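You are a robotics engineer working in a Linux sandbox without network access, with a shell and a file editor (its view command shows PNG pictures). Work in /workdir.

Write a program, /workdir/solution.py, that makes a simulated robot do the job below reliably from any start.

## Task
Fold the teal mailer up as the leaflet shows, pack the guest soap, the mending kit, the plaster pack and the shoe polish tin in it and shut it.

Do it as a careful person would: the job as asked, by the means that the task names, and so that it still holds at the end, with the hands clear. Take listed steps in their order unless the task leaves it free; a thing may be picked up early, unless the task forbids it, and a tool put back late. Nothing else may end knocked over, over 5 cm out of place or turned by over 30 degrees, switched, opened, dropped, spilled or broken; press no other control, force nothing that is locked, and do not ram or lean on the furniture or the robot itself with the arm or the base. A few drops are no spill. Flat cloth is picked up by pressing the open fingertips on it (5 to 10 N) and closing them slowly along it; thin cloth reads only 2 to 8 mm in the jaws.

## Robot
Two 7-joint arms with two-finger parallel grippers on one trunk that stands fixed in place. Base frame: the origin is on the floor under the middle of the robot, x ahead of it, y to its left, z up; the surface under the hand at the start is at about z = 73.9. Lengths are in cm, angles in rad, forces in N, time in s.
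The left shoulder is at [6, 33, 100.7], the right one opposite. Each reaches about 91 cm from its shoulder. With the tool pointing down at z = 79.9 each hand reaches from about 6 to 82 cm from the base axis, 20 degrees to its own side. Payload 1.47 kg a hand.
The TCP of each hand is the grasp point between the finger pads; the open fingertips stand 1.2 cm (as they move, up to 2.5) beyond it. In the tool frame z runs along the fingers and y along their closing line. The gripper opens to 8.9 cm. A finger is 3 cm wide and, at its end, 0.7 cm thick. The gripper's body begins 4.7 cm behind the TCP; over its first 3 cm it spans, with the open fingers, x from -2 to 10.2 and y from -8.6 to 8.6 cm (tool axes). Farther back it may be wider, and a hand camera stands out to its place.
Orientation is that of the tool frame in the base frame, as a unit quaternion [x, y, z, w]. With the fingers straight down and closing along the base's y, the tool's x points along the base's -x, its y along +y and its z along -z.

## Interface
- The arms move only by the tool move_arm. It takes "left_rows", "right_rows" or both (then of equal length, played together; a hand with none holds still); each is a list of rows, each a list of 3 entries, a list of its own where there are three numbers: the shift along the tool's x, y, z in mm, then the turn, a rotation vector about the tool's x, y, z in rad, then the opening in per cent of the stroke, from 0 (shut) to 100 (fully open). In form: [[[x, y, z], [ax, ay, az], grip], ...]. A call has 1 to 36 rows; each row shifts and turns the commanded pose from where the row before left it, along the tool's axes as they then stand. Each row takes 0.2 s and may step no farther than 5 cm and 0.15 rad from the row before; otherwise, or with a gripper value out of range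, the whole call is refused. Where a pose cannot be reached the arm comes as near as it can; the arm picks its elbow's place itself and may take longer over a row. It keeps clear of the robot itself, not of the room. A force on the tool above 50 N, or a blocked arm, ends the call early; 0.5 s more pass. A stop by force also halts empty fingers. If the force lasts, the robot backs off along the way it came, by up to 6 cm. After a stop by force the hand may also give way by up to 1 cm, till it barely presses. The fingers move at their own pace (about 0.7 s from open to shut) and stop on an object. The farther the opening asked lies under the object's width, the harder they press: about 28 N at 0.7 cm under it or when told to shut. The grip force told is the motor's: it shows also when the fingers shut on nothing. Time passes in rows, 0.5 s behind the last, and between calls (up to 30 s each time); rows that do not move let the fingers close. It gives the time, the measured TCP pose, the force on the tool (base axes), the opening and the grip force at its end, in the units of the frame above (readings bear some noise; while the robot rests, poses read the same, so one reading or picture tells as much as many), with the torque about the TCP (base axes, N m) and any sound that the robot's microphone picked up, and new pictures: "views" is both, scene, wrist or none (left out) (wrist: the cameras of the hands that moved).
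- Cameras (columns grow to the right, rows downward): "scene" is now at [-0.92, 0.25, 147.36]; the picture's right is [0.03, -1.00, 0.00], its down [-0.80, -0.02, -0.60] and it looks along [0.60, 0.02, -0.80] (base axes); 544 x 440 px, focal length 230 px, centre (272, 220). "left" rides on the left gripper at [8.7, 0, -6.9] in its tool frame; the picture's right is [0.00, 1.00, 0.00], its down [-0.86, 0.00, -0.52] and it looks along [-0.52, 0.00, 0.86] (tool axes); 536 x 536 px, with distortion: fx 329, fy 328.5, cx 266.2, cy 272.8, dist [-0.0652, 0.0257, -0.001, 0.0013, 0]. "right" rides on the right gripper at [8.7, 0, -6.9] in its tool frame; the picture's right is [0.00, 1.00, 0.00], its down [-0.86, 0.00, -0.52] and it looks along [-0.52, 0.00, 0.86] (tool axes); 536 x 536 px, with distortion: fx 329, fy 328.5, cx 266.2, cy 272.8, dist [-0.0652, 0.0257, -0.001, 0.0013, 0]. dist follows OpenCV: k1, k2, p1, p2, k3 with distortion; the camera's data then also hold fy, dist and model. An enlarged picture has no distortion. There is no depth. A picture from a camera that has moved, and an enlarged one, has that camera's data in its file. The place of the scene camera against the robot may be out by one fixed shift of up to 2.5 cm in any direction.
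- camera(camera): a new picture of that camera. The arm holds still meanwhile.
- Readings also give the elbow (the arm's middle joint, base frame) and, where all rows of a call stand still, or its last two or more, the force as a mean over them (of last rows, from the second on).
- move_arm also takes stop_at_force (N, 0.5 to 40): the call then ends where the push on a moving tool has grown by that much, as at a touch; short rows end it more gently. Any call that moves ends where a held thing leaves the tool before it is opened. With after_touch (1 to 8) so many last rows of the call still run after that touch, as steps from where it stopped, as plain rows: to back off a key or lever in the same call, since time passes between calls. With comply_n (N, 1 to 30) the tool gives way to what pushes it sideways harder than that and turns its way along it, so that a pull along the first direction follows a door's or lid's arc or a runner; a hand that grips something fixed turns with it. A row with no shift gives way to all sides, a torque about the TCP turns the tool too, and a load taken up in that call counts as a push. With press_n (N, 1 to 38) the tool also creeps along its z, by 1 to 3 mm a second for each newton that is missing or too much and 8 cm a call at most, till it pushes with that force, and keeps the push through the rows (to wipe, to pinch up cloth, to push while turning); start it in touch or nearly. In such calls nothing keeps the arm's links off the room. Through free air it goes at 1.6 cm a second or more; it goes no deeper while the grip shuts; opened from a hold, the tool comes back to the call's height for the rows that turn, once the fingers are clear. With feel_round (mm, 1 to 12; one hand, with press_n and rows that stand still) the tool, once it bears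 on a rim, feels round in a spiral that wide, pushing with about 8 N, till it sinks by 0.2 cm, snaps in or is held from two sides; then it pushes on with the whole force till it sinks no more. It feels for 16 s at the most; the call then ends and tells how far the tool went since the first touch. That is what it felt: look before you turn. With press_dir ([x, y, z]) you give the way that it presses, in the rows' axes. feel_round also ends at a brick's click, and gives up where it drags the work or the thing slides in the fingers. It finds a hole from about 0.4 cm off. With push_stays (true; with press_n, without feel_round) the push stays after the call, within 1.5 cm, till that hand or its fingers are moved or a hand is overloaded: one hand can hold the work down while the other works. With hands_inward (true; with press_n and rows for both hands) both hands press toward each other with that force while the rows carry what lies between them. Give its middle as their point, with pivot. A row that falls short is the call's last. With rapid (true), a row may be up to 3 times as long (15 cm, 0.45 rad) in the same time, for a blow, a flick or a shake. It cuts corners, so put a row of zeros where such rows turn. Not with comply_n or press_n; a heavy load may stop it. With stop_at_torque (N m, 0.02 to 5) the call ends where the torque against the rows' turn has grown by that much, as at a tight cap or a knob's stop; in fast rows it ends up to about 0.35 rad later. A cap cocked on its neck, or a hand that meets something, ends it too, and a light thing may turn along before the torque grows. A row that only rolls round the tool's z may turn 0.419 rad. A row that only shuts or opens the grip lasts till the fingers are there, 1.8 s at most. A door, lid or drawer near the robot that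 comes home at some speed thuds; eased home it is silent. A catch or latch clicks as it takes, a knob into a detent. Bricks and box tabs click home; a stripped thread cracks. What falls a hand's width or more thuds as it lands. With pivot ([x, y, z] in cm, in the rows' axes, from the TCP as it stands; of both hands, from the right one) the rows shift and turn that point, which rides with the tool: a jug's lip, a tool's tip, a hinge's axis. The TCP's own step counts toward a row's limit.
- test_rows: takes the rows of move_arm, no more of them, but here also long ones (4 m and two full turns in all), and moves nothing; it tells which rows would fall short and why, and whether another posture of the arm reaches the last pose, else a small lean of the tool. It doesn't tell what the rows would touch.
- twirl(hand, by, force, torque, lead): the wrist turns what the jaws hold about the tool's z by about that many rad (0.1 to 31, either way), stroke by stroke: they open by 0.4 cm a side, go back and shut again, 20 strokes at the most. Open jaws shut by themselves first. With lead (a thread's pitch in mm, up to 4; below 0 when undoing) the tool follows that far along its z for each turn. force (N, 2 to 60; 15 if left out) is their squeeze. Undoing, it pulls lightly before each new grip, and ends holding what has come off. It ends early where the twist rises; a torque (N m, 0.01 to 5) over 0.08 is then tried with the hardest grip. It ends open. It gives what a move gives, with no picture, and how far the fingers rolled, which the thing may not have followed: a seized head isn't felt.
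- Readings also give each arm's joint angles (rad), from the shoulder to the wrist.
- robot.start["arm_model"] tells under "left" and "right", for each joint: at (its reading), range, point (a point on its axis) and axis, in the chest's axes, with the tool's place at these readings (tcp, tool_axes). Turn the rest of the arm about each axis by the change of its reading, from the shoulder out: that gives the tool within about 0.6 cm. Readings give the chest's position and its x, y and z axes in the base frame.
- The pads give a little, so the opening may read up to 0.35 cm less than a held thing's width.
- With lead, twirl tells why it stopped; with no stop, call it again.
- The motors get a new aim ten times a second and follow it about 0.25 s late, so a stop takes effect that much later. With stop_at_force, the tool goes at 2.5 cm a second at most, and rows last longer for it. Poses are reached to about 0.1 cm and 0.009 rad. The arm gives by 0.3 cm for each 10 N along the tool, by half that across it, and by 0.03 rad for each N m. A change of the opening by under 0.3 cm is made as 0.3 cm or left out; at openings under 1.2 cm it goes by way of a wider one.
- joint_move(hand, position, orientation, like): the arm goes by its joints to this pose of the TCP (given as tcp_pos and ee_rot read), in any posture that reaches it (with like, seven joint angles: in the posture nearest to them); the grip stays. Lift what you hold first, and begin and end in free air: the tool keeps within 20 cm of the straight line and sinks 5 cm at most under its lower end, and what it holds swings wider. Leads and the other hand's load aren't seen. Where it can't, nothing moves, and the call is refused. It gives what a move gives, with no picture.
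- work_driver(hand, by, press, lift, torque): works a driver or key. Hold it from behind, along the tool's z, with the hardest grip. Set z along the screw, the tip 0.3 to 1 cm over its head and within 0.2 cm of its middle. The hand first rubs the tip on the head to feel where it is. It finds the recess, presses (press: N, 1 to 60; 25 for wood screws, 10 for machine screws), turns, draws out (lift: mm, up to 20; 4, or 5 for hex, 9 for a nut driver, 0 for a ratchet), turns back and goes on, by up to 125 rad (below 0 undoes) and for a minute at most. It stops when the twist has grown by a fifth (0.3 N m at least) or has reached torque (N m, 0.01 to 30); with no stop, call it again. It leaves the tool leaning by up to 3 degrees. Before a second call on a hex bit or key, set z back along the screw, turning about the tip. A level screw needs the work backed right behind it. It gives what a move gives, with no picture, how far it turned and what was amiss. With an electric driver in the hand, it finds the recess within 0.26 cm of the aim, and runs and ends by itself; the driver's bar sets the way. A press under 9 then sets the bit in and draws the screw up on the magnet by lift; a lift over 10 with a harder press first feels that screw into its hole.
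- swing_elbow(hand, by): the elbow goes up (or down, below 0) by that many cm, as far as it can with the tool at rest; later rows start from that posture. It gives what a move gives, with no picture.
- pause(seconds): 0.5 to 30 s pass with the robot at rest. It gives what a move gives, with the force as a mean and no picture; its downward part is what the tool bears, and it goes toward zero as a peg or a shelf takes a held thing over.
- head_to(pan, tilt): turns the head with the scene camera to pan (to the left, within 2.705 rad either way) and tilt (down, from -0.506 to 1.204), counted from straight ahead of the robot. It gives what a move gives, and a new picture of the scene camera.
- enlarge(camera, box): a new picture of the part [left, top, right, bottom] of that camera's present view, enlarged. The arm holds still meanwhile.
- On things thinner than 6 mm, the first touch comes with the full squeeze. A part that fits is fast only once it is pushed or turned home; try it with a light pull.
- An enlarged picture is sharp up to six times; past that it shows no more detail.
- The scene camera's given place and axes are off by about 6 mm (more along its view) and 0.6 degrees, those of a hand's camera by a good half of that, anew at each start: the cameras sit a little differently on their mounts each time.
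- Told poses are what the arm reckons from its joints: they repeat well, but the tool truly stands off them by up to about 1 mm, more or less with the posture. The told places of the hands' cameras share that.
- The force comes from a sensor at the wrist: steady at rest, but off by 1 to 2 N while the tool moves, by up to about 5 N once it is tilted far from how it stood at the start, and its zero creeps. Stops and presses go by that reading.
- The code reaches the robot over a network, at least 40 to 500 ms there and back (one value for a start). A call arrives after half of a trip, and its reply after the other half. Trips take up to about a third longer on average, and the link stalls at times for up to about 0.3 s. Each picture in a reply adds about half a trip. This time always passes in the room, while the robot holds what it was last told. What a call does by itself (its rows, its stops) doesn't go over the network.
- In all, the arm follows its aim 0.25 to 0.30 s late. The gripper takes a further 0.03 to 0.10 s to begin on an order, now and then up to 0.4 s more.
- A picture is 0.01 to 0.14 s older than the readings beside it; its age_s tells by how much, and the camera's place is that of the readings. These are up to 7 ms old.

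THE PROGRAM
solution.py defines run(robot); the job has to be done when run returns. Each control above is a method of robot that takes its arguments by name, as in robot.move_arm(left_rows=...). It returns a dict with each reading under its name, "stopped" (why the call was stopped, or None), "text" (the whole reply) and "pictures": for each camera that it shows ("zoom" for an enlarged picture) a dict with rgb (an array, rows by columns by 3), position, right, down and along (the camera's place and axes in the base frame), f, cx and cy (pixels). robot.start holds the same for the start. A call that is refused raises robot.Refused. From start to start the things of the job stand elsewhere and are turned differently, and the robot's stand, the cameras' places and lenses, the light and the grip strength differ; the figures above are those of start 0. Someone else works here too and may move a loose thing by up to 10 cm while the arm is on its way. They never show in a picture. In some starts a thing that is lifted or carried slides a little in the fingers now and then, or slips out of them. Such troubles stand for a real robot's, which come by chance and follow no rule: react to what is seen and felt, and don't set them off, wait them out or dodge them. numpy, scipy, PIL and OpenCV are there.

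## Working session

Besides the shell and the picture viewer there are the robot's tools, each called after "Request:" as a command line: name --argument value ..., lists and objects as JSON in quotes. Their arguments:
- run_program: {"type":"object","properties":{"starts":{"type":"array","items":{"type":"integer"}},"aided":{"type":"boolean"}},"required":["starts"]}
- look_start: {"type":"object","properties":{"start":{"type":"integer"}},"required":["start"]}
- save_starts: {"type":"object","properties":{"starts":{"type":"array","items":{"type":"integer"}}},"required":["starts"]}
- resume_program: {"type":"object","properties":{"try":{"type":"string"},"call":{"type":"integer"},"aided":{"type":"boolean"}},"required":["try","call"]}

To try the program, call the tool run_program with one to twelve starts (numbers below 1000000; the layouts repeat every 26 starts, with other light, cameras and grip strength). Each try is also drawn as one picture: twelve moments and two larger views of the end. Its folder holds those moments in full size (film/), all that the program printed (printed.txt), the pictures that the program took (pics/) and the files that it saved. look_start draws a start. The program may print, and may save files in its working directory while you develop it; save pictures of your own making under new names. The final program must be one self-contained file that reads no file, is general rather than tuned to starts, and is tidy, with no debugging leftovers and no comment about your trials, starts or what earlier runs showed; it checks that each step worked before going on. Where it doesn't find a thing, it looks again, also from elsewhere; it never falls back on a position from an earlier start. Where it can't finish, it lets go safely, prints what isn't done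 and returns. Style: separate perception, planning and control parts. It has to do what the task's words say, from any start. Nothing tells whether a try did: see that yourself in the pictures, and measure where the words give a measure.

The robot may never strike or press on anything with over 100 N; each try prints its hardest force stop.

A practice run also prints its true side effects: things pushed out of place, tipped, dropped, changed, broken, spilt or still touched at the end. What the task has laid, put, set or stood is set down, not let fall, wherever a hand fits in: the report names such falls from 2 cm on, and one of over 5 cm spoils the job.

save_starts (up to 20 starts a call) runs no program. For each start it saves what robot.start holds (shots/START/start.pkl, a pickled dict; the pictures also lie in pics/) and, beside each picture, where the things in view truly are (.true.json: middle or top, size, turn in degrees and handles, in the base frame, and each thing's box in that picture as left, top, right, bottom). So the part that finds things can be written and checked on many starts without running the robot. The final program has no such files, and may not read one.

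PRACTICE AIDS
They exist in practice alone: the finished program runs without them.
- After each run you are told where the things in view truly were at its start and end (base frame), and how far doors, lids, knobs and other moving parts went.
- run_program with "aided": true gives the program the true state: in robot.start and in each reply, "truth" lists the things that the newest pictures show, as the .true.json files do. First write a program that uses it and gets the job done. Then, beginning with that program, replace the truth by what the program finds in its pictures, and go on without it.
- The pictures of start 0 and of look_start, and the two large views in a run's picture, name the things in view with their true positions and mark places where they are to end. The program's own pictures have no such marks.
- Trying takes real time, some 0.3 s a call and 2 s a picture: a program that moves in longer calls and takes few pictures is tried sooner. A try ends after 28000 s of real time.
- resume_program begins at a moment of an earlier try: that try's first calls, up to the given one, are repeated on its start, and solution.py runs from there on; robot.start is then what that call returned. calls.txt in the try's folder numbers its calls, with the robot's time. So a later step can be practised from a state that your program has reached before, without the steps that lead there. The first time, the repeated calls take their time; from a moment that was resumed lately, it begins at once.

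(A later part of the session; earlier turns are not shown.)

```bash
cd /workdir && ls && wc -l src/*
```

```text
__pycache__
dev
ex
old
pics
runs
shots
solution.py
src
start0
  338 src/10_geometry.py
  209 src/20_perception.py
  167 src/25_table.py
  244 src/30_planning.py
  166 src/35_folding.py
  177 src/40_control.py
  633 src/50_job.py
   24 src/60_run.py
 1958 total
```

```bash
cd /workdir && cat src/50_job.py src/60_run.py
```

```text
ROUGH_LEVEL = 74.0


class Job:
    """The steps of the job. Each begins and ends with the hands at rest, and raises Setback if it did not work."""

    def __init__(self, robot):
        self.arms = Arms(robot)
        self.eyes = Eyes(robot, self.arms)
        self.mailer = self.edge = self.bench = self.room = None
        self.places = {}
        self.packed = {}
        self.locked = set()
        self.loaded_hand = None

    def attempt(self, step, states=({},)):
        """Does a step; after a setback it lets go, looks how things stand and begins anew. True once it has worked."""
        for again in range(5):
            try:
                if again and self.room:
                    self.look(states=states)
                    self._search_goods([good for good in GOODS if good not in {**self.places, **self.packed}])
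                step()
                return True
            except Setback as setback:
                print("Setback:", setback)
                self._let_go()
        return False

    def _let_go(self):
        """Sets down what is held in the air and takes both hands away."""
        arms = self.arms
        for hand in sorted(HAND, key=lambda hand: hand == self.loaded_hand):
            with suppress(Setback):
                if hand == self.loaded_hand and arms.holds(hand):
                    height = self.edge.local(arms.pose[hand].tip)[2]
                    arms.go(hand, arms.pose[hand].shifted(UP * (0.7 - height)), pace=SLOW, stop_at_force=5)
            with suppress(Setback):
                if np.linalg.norm(arms.pose[hand].tip - rest_pose(hand, self.bench).tip) > 1:
                    self._release(hand, min(arms.measured(hand).width + 1.2, STROKE))
                    self._withdraw(hand)
        self.loaded_hand = None
        with suppress(Setback):
            self.rest()

    # ---- Looking ----

    def survey(self):
        """Finds the blank, feels the table's height, aligns the cameras and finds the edge and the goods."""
        arms, eyes = self.arms, self.eyes
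        eyes.errors = {camera: np.zeros(6) for camera in CAMERA_PLAY}
        arms.together({hand: [arms.pose[hand].opened(0)] for hand in HAND})
        for hand in HAND:
            arms.go_by_joints(hand, rest_pose(hand), easy_posture(hand, rest_pose(hand)))
        self.rest()
        blank = self._search_blank()
        middle, views, level = blank.site.point(6, 0, 0), [], None
        for hand in (nearer_hand(middle), -nearer_hand(middle)):
            level = level or self._feel_level(hand, blank)
            for roll in (-90 * hand, 90 * hand):
                arms.go(hand, overlook(middle, hand, roll))
                views.append(eyes.wrist(hand))
            arms.go(hand, rest_pose(hand))
        self.rest()
        views.append(eyes.close_up(middle, 25))
        again, _ = fit_mailer(views[-1:], blank)
        if apart(again.site.origin, blank.site.origin) > 0.8:
            raise Setback("the blank has been moved")
        eyes.errors, self.mailer = calibrate(views, Mailer(Site(vec(*again.site.origin[:2], level), again.site.yaw), {}))
        views = [view.corrected(eyes.errors[view.camera]) for view in views]
        middle = self.mailer.site.point(6, 0, 0)
        eyes.wood = {camera: wood_tone([view for view in views if view.camera == camera], middle) for camera in CAMERA_PLAY}
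        self.edge = front_edge(views[:-1], eyes.wood, middle)
        if self.edge is None:
            raise Setback("the table's edge is not to be seen")
        self.bench = work_bench(self.edge)
        self._search_goods(GOODS)
        self.room = map_room(views + [eyes.scene()], eyes.wood, self.mailer, self.places.values())

    def _search_blank(self):
        for pan in (None, 0, -35, 35):
            if pan is not None:
                self.eyes.turn_head(pan, 50)
            view = self.eyes.scene()
            guesses = (Mailer(Site(vec(55, 0, ROUGH_LEVEL + error), 0), {}) for error in range(-4, 5, 2))
            fits = [fit_mailer([view], spot_mailer(view, guess, 80, 180)) for guess in guesses]
            blank, match = max(fits, key=lambda fit: fit[1])
            if match > 0.65:
                return blank
        raise Setback("the blank is not to be seen")

    def _feel_level(self, hand, blank):
        above = overlook(blank.site.point(4, 0, 0), hand, -90 * hand)
        above = replace(above, tip=vec(*blank.site.point(4, 0, 0)[:2], ROUGH_LEVEL + 3.5))
        self.arms.go(hand, above.shifted(UP * 6), above)
        if not self.arms.go(hand, above.shifted(-UP * 8), pace=0.3, stop_at_force=4):
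            raise Setback("the table was not felt")
        level = self.arms.measured(hand).tip[2] - CARD
        self.arms.go(hand, above)
        return level

    def _search_goods(self, goods):
        """Looks from the head and from the hands till it has seen all these goods."""
        missing, views = list(goods), self._views_of_table()
        for good in goods:
            self.places.pop(good, None)
        while missing:
            view, around, radius = next(views, (None, None, None))
            if view is None:
                raise Setback(f"the {missing[0].name} is not to be seen")
            missing = [good for good in missing if not self._find(good, view, around, radius)]
        self.rest()

    def _find(self, good, view, around, radius):
        for place in find_good(view, self.eyes.wood, self.edge, good, around, radius, alone=radius > 9):
            spot = self.mailer.site.local(place.origin)
            if self.mailer.walled and abs(spot[0]) < 5.4 and abs(spot[1]) < 9:
                if all(apart(spot, other) > 1.5 for other in self.packed.values()):
                    self.packed[good] = spot
                    return True
            elif all(apart(place.origin, other.origin) > 3 for other in self._others(good).values()):
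                self.places[good] = place
                return True
        return False

    def _views_of_table(self):
        """Views to search, each with the middle and the radius of what it is good for."""
        site = self.mailer.site
        across = self.edge.local(site.origin)[1]
        if self.room:
            yield self.eyes.close_up(site.origin, 25), site.origin, 36
        for side in HAND:
            around = self.edge.point(22, across + 28 * side, 0)
            yield self.eyes.close_up(around, 28), around, 42
        if self.mailer.walled:
            self.arms.go(LEFT, *(site.pose((-3.5, v, 15), (-8, 0, -90)) for v in (27, 9)))
            view = self.eyes.wrist(LEFT)
            self._withdraw(LEFT)
            yield view, site.point(0, 0, CARD), 9
        for inward, sideways, side in product((14, 34), (25, 50), HAND):
            around = self.edge.point(inward, across + sideways * side, 0)
            hand = nearer_hand(around)
            self.arms.together({hand: [overlook(around, hand, 0)], -hand: [rest_pose(-hand, self.bench)]})
            yield self.eyes.wrist(hand), around, 42

    def _others(self, good):
        return {other: place for other, place in self.places.items() if other != good}

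    def _obstacles(self, good):
        return np.vstack([self.mailer.cloud()] + [other.cloud(place) for other, place in self._others(good).items()])

    def look(self, *creases, hand=None, states=({},)):
        """Measures where the mailer is and how far these creases are folded, also from a hand if one is named.

        Of several states that its folds may be in, the one that fits best is taken. Gives the head's view.
        """
        seen, match, view = self._sight_mailer(creases, hand, states)
        if match < 0.55:
            raise Setback("the mailer does not look as it should")
        self.mailer = seen
        return view

    def _sight_mailer(self, creases=(), hand=None, states=({},)):
        def best_fit(mailer):
            fits = [fit_mailer(views, mailer.refolded(state), (*creases, *state)) for state in states]
            return max(fits, key=lambda fit: fit[1])

        views = [self.eyes.close_up(self.mailer.site.point(5, 0, 4), 23)] + ([self.eyes.wrist(hand)] if hand else [])
        seen, match = best_fit(self.mailer)
        if match < 0.75:
            spotted = spot_mailer(self.eyes.scene(), self.mailer, 22, 60)
            views[0] = self.eyes.close_up(spotted.site.point(5, 0, 4), 23)
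            seen, match = max((seen, match + 0.05), best_fit(spotted), key=lambda fit: fit[1])
        return seen, match, views[0]

    def _confirm_place(self):
        """Raises Setback if the mailer is plainly seen beside its place; the arms may hide too much of it to tell."""
        seen, match, _ = self._sight_mailer()
        known = self.mailer.site
        if match > 0.7 and not stays(known, seen.site) and apart(known.origin, seen.site.origin) < 14:
            raise Setback("the mailer has been moved")

    # ---- Moves that many steps share ----

    def rest(self):
        """An arm that has wound itself up would swing its elbow wide, so it goes the last of the way by its joints."""
        arms, poses = self.arms, {hand: rest_pose(hand, self.bench) for hand in HAND}
        wound = {hand: arms.joints(hand)[2] > 1.6 for hand in HAND}
        if any(np.linalg.norm(pose.tcp - arms.pose[hand].tcp) > 0.3 for hand, pose in poses.items()):
            with suppress(OutOfReach):
                arms.together({hand: [pose.shifted(vec(0, -11 * hand * wound[hand], 0))] for hand, pose in poses.items()})
        for hand, pose in poses.items():
            posture, astray = easy_posture(hand, pose), np.linalg.norm(arms.measured(hand).tcp - pose.tcp) > 0.3
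            if astray or np.abs(arms.joints(hand) - posture)[1:3].max() > 0.45:
                arms.go_by_joints(hand, pose, posture)

    def _withdraw(self, hand):
        raised = self.arms.pose[hand].shifted(UP * 4)
        self.arms.go(hand, beside(raised, self.bench, hand) if self.bench else raised)

    def _note(self, folds):
        self.mailer = self.mailer.refolded(folds)

    def _take(self, hand, grip_on, opening, run_up=7.0, creases=()):
        """Brings the open jaws before the card, looks where it is just then and pinches it."""
        known, loose = self.mailer.site, not self.arms.holds(-hand)
        self.arms.go(hand, grip_on(self.mailer, hand).opened(opening).backed(run_up))
        self.look(*creases, hand=hand)
        if loose and not stays(known, self.mailer.site):
            raise Setback("the mailer has been moved")
        self._pinch(hand, grip_on(self.mailer, hand), opening, run_up)
        if loose:
            self._confirm_place()

    def _pinch(self, hand, grip, opening, run_up=7.0):
        self.arms.go(hand, grip.opened(opening).backed(run_up))
        self._approach(hand, grip.opened(opening))
        self.arms.go(hand, grip, grip)
        if not self.arms.holds(hand):
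            raise Setback("the jaws missed the card")

    def _approach(self, hand, *poses, newtons=14, pace=SLOW):
        if self.arms.go(hand, *poses, pace=pace, stop_at_force=newtons):
            raise Setback("something is in the hand's way")

    def _seat(self):
        """Slides the mailer back to the bench if it has come away from there."""
        site, bench = self.mailer.site, self.bench
        if apart(site.origin, bench.origin) > 3.5 or abs(wrap(site.yaw - bench.yaw)) > 10:
            hand = RIGHT if site.yaw > 10 else LEFT
            self._take(hand, front_grip, 4)
            self.mailer = replace(self.mailer, site=bench)
            self.arms.go(hand, front_grip(self.mailer, hand), pace=STEADY)
            self._unpinch(hand)
            self.rest()
            self.look()

    def _unpinch(self, hand, opening=3.0, run_up=7.0):
        free = self.arms.pose[hand].opened(opening)
        self.arms.go(hand, free, free, free.backed(run_up))

    # ---- Making room ----

    def lay_ready(self):
        """Sets the goods aside that are in the way and slides the blank to the table's edge."""
        goal = brink(self.edge, self.bench)
        for _ in range(7):
            self._clear(ground_needed(self.mailer.site, self.edge, self.bench))
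            if lies_at(self.mailer.site, goal):
                return
            self._slide_blank(*next_slide(self.mailer.site, goal, self.edge))
            self.rest()
            self.look()
        raise Setback("the blank does not come to the edge")

    def _slide_blank(self, notches, course):
        if len(course) < 2:
            raise Setback("the blank is out of the hands' reach")
        arms, stops = self.arms, [(course[0], 0.9), *((place, 0.15) for place in course), (course[-1], 0.9)]
        paths = {hand: [in_notch(place, notches[hand], hand, play) for place, play in stops] for hand in HAND}
        arms.together({hand: [path[0].shifted(UP * height) for height in (10, 2, 1)] for hand, path in paths.items()})
        shifts = {hand: self._touch_down(hand, path[0]) for hand, path in paths.items()}
        self._confirm_place()
        if arms.together({hand: [pose.shifted(shifts[hand]) for pose in path] for hand, path in paths.items()},
                         pace=0.4, stop_at_force=20):
            raise Setback("something holds the blank back")
        self.mailer = Mailer(course[-1], {})
        arms.together({hand: [path[-1].shifted(UP * 8)] for hand, path in paths.items()})

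    def _touch_down(self, hand, pose):
        """Sets the fingertips on the table with a light push. Gives the shift from the pose that this takes."""
        arms, wanted, sink = self.arms, self.arms.force(hand)[2] + 4, 0.0
        for _ in range(5):
            arms.go(hand, pose.shifted(-UP * sink), pace=0.2)
            missing = wanted - arms.force(hand)[2]
            if abs(missing) < 1.5:
                return -UP * sink
            sink += 0.025 * missing
        return UP * 0.1

    def _clear(self, outlines):
        blocking = [good for good, place in self.places.items() if in_the_way(place, outlines)]
        for good in sorted(blocking, key=lambda good: -apart(self.places[good].origin, self.bench.origin)):
            self._set_aside(good, outlines)
        if blocking:
            self.look()

    def _set_aside(self, good, outlines):
        arms, others, obstacles = self.arms, self._others(good).values(), self._obstacles(good)
        grip, start = self._pick(good, partial(moving_grip, obstacles=obstacles))
        end = spare_place(self.room, self.edge, outlines, others, grip.hand, start.origin)
        if end is None:
            raise Setback(f"there is no room for the {good.name}")
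        way = np.linspace(start.origin, end, 30)
        lift = UP * (2.6 if any(apart(way, other.origin).min() < 9 for other in others) else 1.0)
        held = arms.pose[grip.hand]
        moved = replace(grip, pose=held.shifted(end - start.origin))
        swing = turn_for_packing(good, moved, Place(end, start.yaw), obstacles)
        down = moved.pose.turned(end, UP, swing)
        arms.go(grip.hand, held.shifted(lift), moved.pose.shifted(lift), down.shifted(lift), pace=2.0, carrying=True)
< truncated lines 303-376 >
...lf._note(FRONT_STATES[0])
        self.look()

    def fold_back_wall(self):
        """One hand tilts the blank up by its front wall; the other takes a wing and swings the lid over."""
        arms, bench = self.arms, self.bench
        holder = RIGHT if self.mailer.site.yaw > 10 else LEFT
        self._take(holder, front_grip, 4)
        hand, start, raised = -holder, self.mailer.site, held_up(bench, -holder, 0)
        halfway = Mailer(Site((start.origin + raised.site.origin) / 2, start.yaw + wrap(bench.yaw - start.yaw) / 2),
                         {"front": 75, "floor": 18})
        self.loaded_hand, self.mailer = holder, replace(self.mailer, site=bench)
        arms.together({holder: [front_grip(halfway, holder), front_grip(raised, holder)],
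                       hand: [raised.site.on(hand).pose((10, 26, -3), (10, 40, 0)), wing_grip(raised, hand).opened(5).backed(8)]},
                      carrying=True)
        self._pinch(hand, wing_grip(raised, hand), 5, 8)
        states = [held_up(bench, hand, angle) for angle in (*range(10, 161, 10), 140)]
        states += [Mailer(bench, {"front": 78, "back": back, "lid": lid}) for back, lid in ((115, -20), (90, -8), (72, -13))]
        arms.together({holder: [front_grip(state, holder) for state in states],
                       hand: [wing_grip(state, hand) for state in states]}, pace=2, carrying=True)
        self.loaded_hand, self.mailer = None, states[-1]
        self._unpinch(hand, 5)
        self._unpinch(holder)
        self.look("back", hand=hand)
        if self.mailer.folds["back"] < 40:
            raise Setback("the back wall has not stayed up")
        self.rest()
        self.look()

    def fold_ears(self, hand):
        self._seat()
        self._take(-hand, front_grip, 4)
        self._note({"front": 84})
        self.arms.go(-hand, front_grip(self.mailer, -hand))
        for ear in EARS:
            self._fold_ear(hand, ear)
        self._note({"front": 80})
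        self._unpinch(-hand)
        self.look("back", hand=hand)
        self.rest()
        view = self.look()
        if min(flap_angle(view, self.mailer, (ear, hand)) for ear in EARS) < 50:
            raise Setback("an ear has not stayed folded in")

    def _fold_ear(self, hand, ear):
        """Folds an ear right over, from where it springs back to square."""
        arms, away = self.arms, self.mailer.site.on(hand).direction
        arms.go(hand, ear_push(self.mailer, hand, ear, -10, 1.3).shifted(away(0, 9, 8)))
        if ear == "back ear":
            self.look("back", hand=hand)
        push = partial(ear_push, self.mailer, hand, ear)
        arms.go(hand, push(-10, 1.3).shifted(away(0, 4, 1)), push(-10, 1.3))
        arms.go(hand, *map(push, (*range(-10, 171, 15), 177)), pace=STEADY)
        arms.go(hand, *map(push, (150, 120, 90, 70)), pace=2)
        self._note({(ear, hand): 88})
        arms.go(hand, arms.pose[hand].shifted(away(0, 6, 4)))

    def _raise_side(self, hand):
        """The other hand, which holds the mailer, rolls it a little, so that a fingertip fits under the side flap."""
        arms, mailer, site = self.arms, self.mailer, self.mailer.site.on(hand)
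        hold, under = arms.pose[-hand], under_side(site, hand)
        arms.together({hand: [under.shifted(site.direction(0, 4, 6)), under.shifted(site.direction(0, 3, 0))],
                       -hand: [hold.turned(site.point(0, -9.6, 0), site.direction(hand, 0, 0), 7)]})
        arms.go(hand, under, side_push(mailer, hand, 12, 0), pace=STEADY)
        arms.together({hand: [side_push(mailer, hand, 25)], -hand: [hold]}, pace=SLOW)
        arms.go(hand, *(side_push(mailer, hand, angle) for angle in range(30, 91, 10)), pace=STEADY)
        arms.go(hand, *(top_push(mailer, hand, angle) for angle in (0, 20, 40, 55)),
                *(side_roll(mailer, hand, *roll) for roll in ROLLS[:2]), pace=SLOW)
        self._note(side_folds(hand, 50, 65))

    def _roll_side(self, hand):
        """Raises the side wall and rolls its inner half over the ears."""
        arms, mailer, over = self.arms, self.mailer, partial(over_side_wall, self.mailer.site, hand)
        half_rolled = mailer.folds.get(("top", hand), 0) + mailer.folds.get(("inner", hand), 0) > 50
        if half_rolled:
            arms.go(hand, side_lift(mailer, hand, 75).backed(6), side_lift(mailer, hand, 48).backed(4))
            self._approach(hand, *(side_lift(mailer, hand, angle) for angle in range(48, 91, 7)))
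        else:
            self._raise_side(hand)
        arms.go(hand, *(side_roll(mailer, hand, *roll) for roll in ROLLS[4 if half_rolled else 2:]), pace=SLOW)
        arms.go(hand, over(8.55, 3.2, 2.4), over(8.3, 1.4, 2.9), pace=0.4)

    def _click_home(self, hand, depth):
        """Squeezes the rolled wall, draws it outward as the jaws ease, so that its tabs find their slots, and presses it."""
        arms, over = self.arms, partial(over_side_wall, self.mailer.site, hand)
        arms.go(hand, over(8.75, 1.5, 2.0), over(9.25, 1.8, 1.0), *[over(9.27, 1.8)] * 3, pace=0.12)
        if not arms.holds(hand):
            raise Setback("the side wall has not rolled over")
        arms.go(hand, over(9.5, 1.8), *[over(9.85, 1.6, 1.5)] * 5, over(9.85, 0.9, 1.5), over(9.3, 0.9, 1.5), pace=0.1)
        arms.go(hand, *[over(9.4, 1.3, 2.2)] * 2, over(9.4, 8, 2.2), over(9.05, 8), over(9.05, 7.2))
        arms.go(hand, over(9.05, depth), pace=0.3)
        arms.go(hand, over(9.05, 9), pace=STEADY)
        return "click" in arms.heard

    def lock_side(self, hand):
        """The other hand holds its own side meanwhile: the locked wall, or else the two ears, drawn down."""
        if hand not in self.locked:
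            self._seat()
            if self.locked:
                self._take(-hand, side_grip, 3, 9)
            else:
                self._hold_walls_up(hand)
            for depth in (5.3, 5.0):
                self._roll_side(hand)
                if self._click_home(hand, depth):
                    break
            else:
                raise Setback("the side wall did not click home")
            self.arms.heard = ""
            self.locked.add(hand)
            self._note({"front": 90, "back": 90, **side_folds(hand, 90, 180)})
            self._unpinch(-hand)
            self.arms.together({side: [self.mailer.site.on(side).pose((-5, 20, 17), (-4, 0, -165))] for side in HAND})
        self.rest()
        self.look("lid")

    def _draw_ears(self, hand):
        """The arm gives under the walls' spring, so the draw goes by where the hand is measured to be.

        Too little leaves the ears in the side wall's way, and too much brings the front wall under it.
        """
        grip = self.arms.pose[hand]
        for draw in np.arange(1.0, 2.05, 0.2):
            self.arms.go(hand, grip.shifted(-UP * draw), pace=0.25)
            if grip.tip[2] - self.arms.measured(hand).tip[2] > 0.72:
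                break
        self.arms.go(hand, grip.shifted(-UP * 0.95), pace=0.25)

    def _hold_walls_up(self, hand):
        """This hand lifts the back wall by a wing till the other can take both ears."""
        arms = self.arms
        arms.go(hand, self.mailer.site.on(hand).pose((8, 26, 16), (0, 50, 0), 5))
        self._take(hand, wing_grip, 5, 6, ("back",))
        sagging = self.mailer.folds
        arms.go(hand, *(wing_grip(self.mailer.refolded({"back": back}), hand) for back in (70, 85)), pace=STEADY)
        self._note({"front": 79, "back": 80, "lid": -7})
        self._take(-hand, ears_grip, 4, 9)
        self._note(sagging)
        self._unpinch(hand, 4)
        arms.go(hand, *(self.mailer.site.on(hand).pose((1, 27, 16), (0, 35, heading)) for heading in (-60, -125)))
        self._draw_ears(-hand)

    def fold_tuck_and_wings(self, hand):
        arms = self.arms
        self._seat()
        self._take(-hand, front_grip, 4)
        arms.go(hand, self.mailer.site.on(hand).pose((2, 26, 22), (0, 40, 60)))
        self._take(hand, tuck_grip, 6, 9, ("lid", "tuck"))
        self._note({"lid": -12})
        angles = np.linspace(self.mailer.folds.get("tuck", 0), 112, 9)
        arms.go(hand, *(tuck_grip(self.mailer.refolded({"tuck": angle}), hand) for angle in angles), pace=SLOW)
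        arms.go(hand, *(tuck_grip(self.mailer.refolded({"tuck": angle}), hand) for angle in (95, 75, 56)), pace=STEADY)
        self._note({"tuck": 56})
        self._unpinch(-hand)
        arms.go(-hand, self.mailer.site.on(-hand).pose((-7, 22, 12), (0, 10, 0)))
        self._fold_wing(-hand)
        self._pinch(-hand, tuck_grip(self.mailer, -hand), 2.5, 9)
        self._unpinch(hand, 2, 9)
        self._fold_wing(hand)
        self._unpinch(-hand, 2, 9)
        arms.together({side: [self.mailer.site.on(side).pose((2, 26, 22), (0, 40, 60))] for side in HAND})
        self.rest()
        if self._wing_is_out("lid", "tuck"):
            raise Setback("a wing has not stayed folded in")

    def _wing_is_out(self, *creases):
        view = self.look(*creases)
        return wing_sticks_out(view, self.mailer)

    def _fold_wing(self, hand):
        """Folds a wing in and squeezes it flat on the lid, so that it springs back no further than square.

        A single finger gives way when it is pushed on its back, so the shut jaws break the crease first.
        """
        arms, away = self.arms, self.mailer.site.on(hand).direction
        bend, push = (partial(wing_push, self.mailer, hand, opening) for opening in (0.0, 5.0))
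        arms.go(hand, *(bend(0, 1.5).shifted(away(0, v, z)) for v, z in ((10, 6), (4, 0), (0, 0))))
        arms.go(hand, *map(bend, (*range(0, 141, 14), 110, 85, 60)), push(60), pace=SLOW)
        arms.go(hand, *map(push, range(75, 166, 15)), *[wing_squeeze(self.mailer, hand)] * 3, pace=SLOW)
        squeezed = arms.measured(hand).width
        arms.go(hand, *map(push, (150, 120, 90, 70)), pace=STEADY)
        arms.go(hand, arms.pose[hand].shifted(away(0, 6, 4)))
        if not 0.5 < squeezed < 1.3:
            raise Setback("a wing has not folded in")
        self._note({("wing", hand): 88})

    # ---- Packing and shutting ----

    def pack(self, good):
        if good in self.packed:
            return
        arms, slot = self.arms, free_slot(self.places[good], self.packed.values())
        choose = partial(packing_grip, obstacles=self._obstacles(good), slot=slot)
        if choose(good, self.places[good]) is None:
            self._set_aside(good, yard(self.mailer.site))
        grip, _ = self._pick(good, choose)
        hand, held, site = grip.hand, arms.pose[grip.hand], self.mailer.site
        down = slot_pose(site, good, slot, hand).opened(held.width)
        self._confirm_place()
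        arms.go(hand, *way_in(site, hand, held, down), pace=2.5, carrying=True)
        self._set_down(hand, down.backed(2.5), down.shifted(UP * 1.9), down.shifted(-UP * 0.2))
        if arms.pose[hand].tip[2] - down.tip[2] > 3.5:
            arms.go(hand, *way_in(site, hand, held, down)[::-1], pace=2.5, carrying=True)
            raise Setback(f"the {good.name} does not go into the mailer")
        self.packed[good] = slot_spot(good, slot)
        self._release(hand, grip.span + 0.7)
        arms.go(hand, *(pose.opened(grip.span) for pose in way_in(site, hand, held, down)[:2:-1]))
        self._withdraw(hand)
        self.rest()

    def shut(self):
        hand = LEFT if self.bench.yaw > 1 else RIGHT
        if self._lid_angle(hand) < 62:
            if self._wing_is_out():
                self.rest()
                self.fold_tuck_and_wings(LEFT)
            self._swing_lid(hand)
            if self._lid_angle(hand) < 62:
                raise Setback("the tuck has not gone in")
        self._press_lid(hand)
        if self._lid_angle(hand) < 78:
            raise Setback("the lid has not stayed shut")
        self.rest()
        if self._wing_is_out():
            raise Setback("a wing is caught outside")

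    def _lid_angle(self, hand):
        self.arms.together({hand: [side_view(self.mailer.site, hand)], -hand: [rest_pose(-hand, self.bench)]})
        self.look(hand=hand, states=LID_STATES)
        return self.mailer.folds["lid"]

    def _swing_lid(self, hand):
        """The open jaws bend the tuck in and take the lid down, while the other hand backs the mailer."""
        arms, start = self.arms, self.mailer.folds["lid"] - 2
        if start < 3:
            self._seat()
        site, away = self.mailer.site, self.mailer.site.on(-hand).direction
        stop, first = back_stop(self.mailer, -hand), lid_push(site, hand, start, 50, 3.6)
        arms.together({-hand: [stop.shifted(away(2, 14, 7)), stop.shifted(away(1.5, 0, 0))],
                       hand: [first.shifted(away(0, -14, 6)), first.shifted(UP * 3)]})
        self._confirm_place()
        arms.together({-hand: [stop], hand: [first]}, pace=STEADY)
        self._approach(hand, *(lid_push(site, hand, max(lid, start), *tuck) for lid, *tuck in LID_SWING), newtons=22)
        arms.go(hand, *(lid_press(site, hand, *stage) for stage in LID_LANDING), pace=0.25, stop_at_force=15)
        self._note({"lid": 75, "tuck": 100})
        self._unpinch(hand, 7.5, 6)
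        arms.go(-hand, stop.shifted(away(2, 2, 0)), stop.shifted(away(2, 12, 8)))

    def _press_lid(self, hand):
        """Presses the lid home at its front and feels that it is level with the walls."""
        above = self.mailer.site.on(hand).pose((-3.2, 0, 12.5), (0, 0, 90))
        self.arms.go(hand, above.shifted(UP * 3), above)
        self._confirm_place()
        self.arms.go(hand, above.shifted(-UP * 6.7), pace=0.2, stop_at_force=13)
        height = self.mailer.site.local(self.arms.measured(hand).tip)[2]
        self.arms.go(hand, above.shifted(UP * 3), pace=STEADY)
        if height > 6.9:
            raise Setback("something holds the lid up")


def steps_of(job):
    return [("finding the mailer and the goods", job.survey),
            ("laying the blank ready", job.lay_ready),
            ("folding the front wall", job.fold_front_wall, FRONT_STATES),
            ("folding the back wall", job.fold_back_wall, BACK_STATES),
            ("folding the right ears", partial(job.fold_ears, RIGHT)),
            ("folding the left ears", partial(job.fold_ears, LEFT)),
            ("locking the left wall", partial(job.lock_side, LEFT), side_states(LEFT)),
            ("locking the right wall", partial(job.lock_side, RIGHT), side_states(RIGHT)),
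            ("folding the tuck and the wings", partial(job.fold_tuck_and_wings, LEFT), LID_STATES),
            *((f"packing the {good.name}", partial(job.pack, good)) for good in GOODS),
            ("shutting the lid", job.shut, LID_STATES)]


def run(robot):
    job = Job(robot)
    steps = steps_of(job)
    for index, (_, *step) in enumerate(steps):
        if not job.attempt(*step):
            print("Not done:", ", ".join(name for name, *_ in steps[index:]))
            return
    print("The mailer is folded, packed and shut.")
```

```bash
cd /workdir && sed -n 298,380p src/50_job.py
```

```text
        held = arms.pose[grip.hand]
        moved = replace(grip, pose=held.shifted(end - start.origin))
        swing = turn_for_packing(good, moved, Place(end, start.yaw), obstacles)
        down = moved.pose.turned(end, UP, swing)
        arms.go(grip.hand, held.shifted(lift), moved.pose.shifted(lift), down.shifted(lift), pace=2.0, carrying=True)
        self._set_down(grip.hand, down.shifted(-UP * 0.1))
        self.places[good] = Place(end, start.yaw + swing)
        if start.standing:
            arms.go(grip.hand, tipped_over(arms.pose[grip.hand], self.places[good], self.mailer.site.origin), pace=SLOW)
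        self._release(grip.hand, grip.span + 1.6)
        self.rest()

    def _reach_for(self, good, choose):
        """Brings the open jaws over the good, following it if it has been moved meanwhile."""
        looked_from = None
        for _ in range(5):
            grip = choose(good, self.places[good])
            if grip is None:
                del self.places[good]
                raise Setback(f"no hand can take the {good.name} as it lies")
            hand, hover = grip.hand, grip.pose.backed(6)
            if looked_from and apart(hover.tip, looked_from.tip) < 2.5 and np.trace(hover.rot @ looked_from.rot.T) > 2.6:
                return grip
            high = hover.shifted(UP * 9 + unit(SHOULDER[hand] - hover.tip) * max(0, stretch(hover, hand) - 57))
            self.arms.together({hand: [beside(high, self.bench, hand, 20), high, hover], -hand: [rest_pose(-hand, self.bench)]})
            self._find(good, self.eyes.wrist(hand), self.places.pop(good).origin, 14)
            if good not in self.places:
                break
            looked_from = hover
        raise Setback(f"the {good.name} is not seen from the hand")

    def _pick(self, good, choose):
        """Closes the jaws on the good, going after it if it is not where it was seen. Gives the grip and the place."""
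        for _ in range(3):
            grip = self._reach_for(good, choose)
            self.arms.go(grip.hand, grip.pose.backed(4.5))
            if not self.arms.go(grip.hand, grip.pose, pace=SLOW, stop_at_force=8):
                self.arms.go(grip.hand, *[grip.pose.opened(grip.span - 0.45)] * 3)
                if self.arms.holds(grip.hand):
                    self.loaded_hand = grip.hand
                    return grip, self.places.pop(good)
            self._release(grip.hand, grip.pose.width)
        raise Setback(f"the jaws do not get hold of the {good.name}")

    def _set_down(self, hand, *poses):
        self.arms.go(hand, *poses, pace=SLOW, stop_at_force=5, carrying=True)
        if not self.arms.holds(hand):
            raise Setback("the jaws have lost what they held")

    def _release(self, hand, opening):
        free = self.arms.pose[hand].opened(opening)
        self.arms.go(hand, free, free, free.backed(2), pace=STEADY)
        if hand == self.loaded_hand:
            self.loaded_hand = None
        self.arms.go(hand, free.backed(9))

    # ---- Folding ----

    def fold_front_wall(self):
        arms, site = self.arms, self.mailer.site
        pusher = LEFT if site.yaw < -15 else RIGHT
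        hold, under = floor_hold(site, -pusher), front_push(site, pusher, -12)
        way_down = [under.shifted(site.direction(u, 0, z)) for u, z in ((-1, 13), (-3.5, 6), (-3, 0))]
        arms.go_by_joints(pusher, way_down[0], ELBOW_FORWARD)
        arms.together({-pusher: [hold.shifted(UP * 6)] * 3 + [hold], pusher: way_down})
        arms.press(-pusher, 30)
        self._confirm_place()
        arms.go(pusher, under, *(front_push(site, pusher, angle) for angle in range(0, 151, 10)), pace=STEADY)
        arms.go(pusher, front_push(site, pusher, 158), front_push(site, pusher, 166), pace=SLOW)
        arms.go(pusher, *(front_push(site, pusher, angle) for angle in range(145, 69, -15)), pace=2)
        self._note(FRONT_STATES[0])
        arms.ease_off(-pusher)
        arms.together({pusher: [site.on(pusher).pose((-11, 6, 12), (-5, -5, 0))],
                       -pusher: [site.on(-pusher).pose((2, 8, 12), (0, 20, 0))]})
        self.rest()
        self.look(states=FRONT_STATES)
        if self.mailer.folds["front"] < 50:
            raise Setback("the front wall has not stayed up")
        self._note(FRONT_STATES[0])
        self.look()

    def fold_back_wall(self):
        """One hand tilts the blank up by its front wall; the other takes a wing and swings the lid over."""
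```

```bash
cd /workdir && cat ex/faults.py ex/f1.py; cat dev/build.py
```

```text
# ---- dev: deliberate mistakes, to practise the recovery ----
def _plan():
    c = truth_thing(SPY.start, 'teal mailer')['centre']
    return PLANS[min(PLANS, key=lambda k: np.hypot(k[0] - c[0], k[1] - c[1]))]
def _due(kind):
    p = _plan(); f = p.get(SPY.step)
    if f and f[0] == kind: del p[SPY.step]; print('FAULT', SPY.step, f, 'call', SPY.n); return f
_together, _attempt = Arms.together, Job.attempt
def _tg(s, paths, pace=FAST, **o):
    where = [f.name for f in _tb.extract_stack() if hasattr(Job, f.name)][-1]; h = next(iter(paths)); P = paths[h]; job = SPY.job
    if where == 'pack' and pace == 2.5:
        if f := _due('drop'):
            side = job.mailer.site.on(h); z = side.local(P[-1].tip)[2]
            _together(s, {h: [*P[:4], replace(P[-1], tip=side.point(f[1], f[2], z))]}, pace, **o)
            _together(s, {h: [s.pose[h].opened(8.5)] * 2}); raise Setback('fault')
        if f := _due('stand'):
            up = s.pose[h].shifted(UP * 5); ax = up.rot[:, 1]
            t = max((up.turned(up.tip, ax, a) for a in (84, -84)), key=lambda p: -p.rot[2, 2])
            _together(s, {h: [up, t]}); _together(s, {h: [t.shifted(-UP * 5)]}, SLOW, stop_at_force=4)
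            _together(s, {h: [s.pose[h].opened(8.5)] * 2}); raise Setback('fault')
    f = _plan().get(SPY.step)
    if f and f[0] == 'cut' and where == f[1] and len(P) >= f[2] and (len(f) < 5 or f[4] == h) and _due('cut'):
        _together(s, {k: v[:f[3]] for k, v in paths.items()}, pace, **o); raise Setback('fault')
    return _together(s, paths, pace, **o)
Arms.together = _tg
def attempt(job, *a):
    if f := _due('move'):
        m = job.mailer; job._take(LEFT, front_grip, 4)
        job.arms.go(LEFT, front_grip(job.mailer.moved(*f[1:]), LEFT), pace=STEADY); job._unpinch(LEFT); job.rest(); job.mailer = m
    return _attempt(job, *a)
Job.attempt = attempt
PLANS = {
 (50.7, -9.6): {4: ('move', 5, 6, 0), 10: ('drop', -2.8, 5), 13: ('cut', '_approach', 9, 5)},
 (43.4, 10.9): {6: ('cut', '_roll_side', 3, 1), 11: ('drop', -2.8, 14), 13: ('move', 4, -7, 0)},
 (49.5, -8.6): {7: ('move', 6, -4, 10), 8: ('cut', '_fold_wing', 12, 6, LEFT), 9: ('drop', -1, 4.5), 12: ('drop', -2.8, 6)},
 (58.1, 2.7): {7: ('cut', '_click_home', 5, 2), 10: ('move', 3, -6, -8), 11: ('stand',)},
 (54.3, 11.4): {3: ('cut', 'fold_back_wall', 15, 8), 5: ('cut', '_fold_ear', 12, 6), 9: ('stand',), 10: ('drop', -2.8, 9.5), 11: ('drop', -2.8, 11)},
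}
"""python3 dev/build.py final | dev [last=N] [from=RUNDIR:STEP] [ex=file]"""
import sys,glob,pickle,zlib,base64,py_compile
o=dict(a.split('=') for a in sys.argv[2:]); s=''.join(open(f).read() for f in sorted(glob.glob('/workdir/src/*.py')))
if sys.argv[1]=='dev':
    s+=open('/workdir/dev/devlib.py').read()
    if 'last' in o: s+=f"LAST = {o['last']}\n"
    if 'from' in o:
        d,k=o['from'].split(':'); st=pickle.load(open(f'/workdir/runs/{d}/dev.pkl','rb'))[0][int(k)]
        s+=f"RESUME = {base64.b64encode(zlib.compress(pickle.dumps(st)))!r}\n"; print('resume',d,'call',st[1])
    if 'ex' in o: s+=open(o['ex']).read()
open('/workdir/solution.py','w').write(s); py_compile.compile('/workdir/solution.py',doraise=True); print(s.count('\n'),'lines')
```

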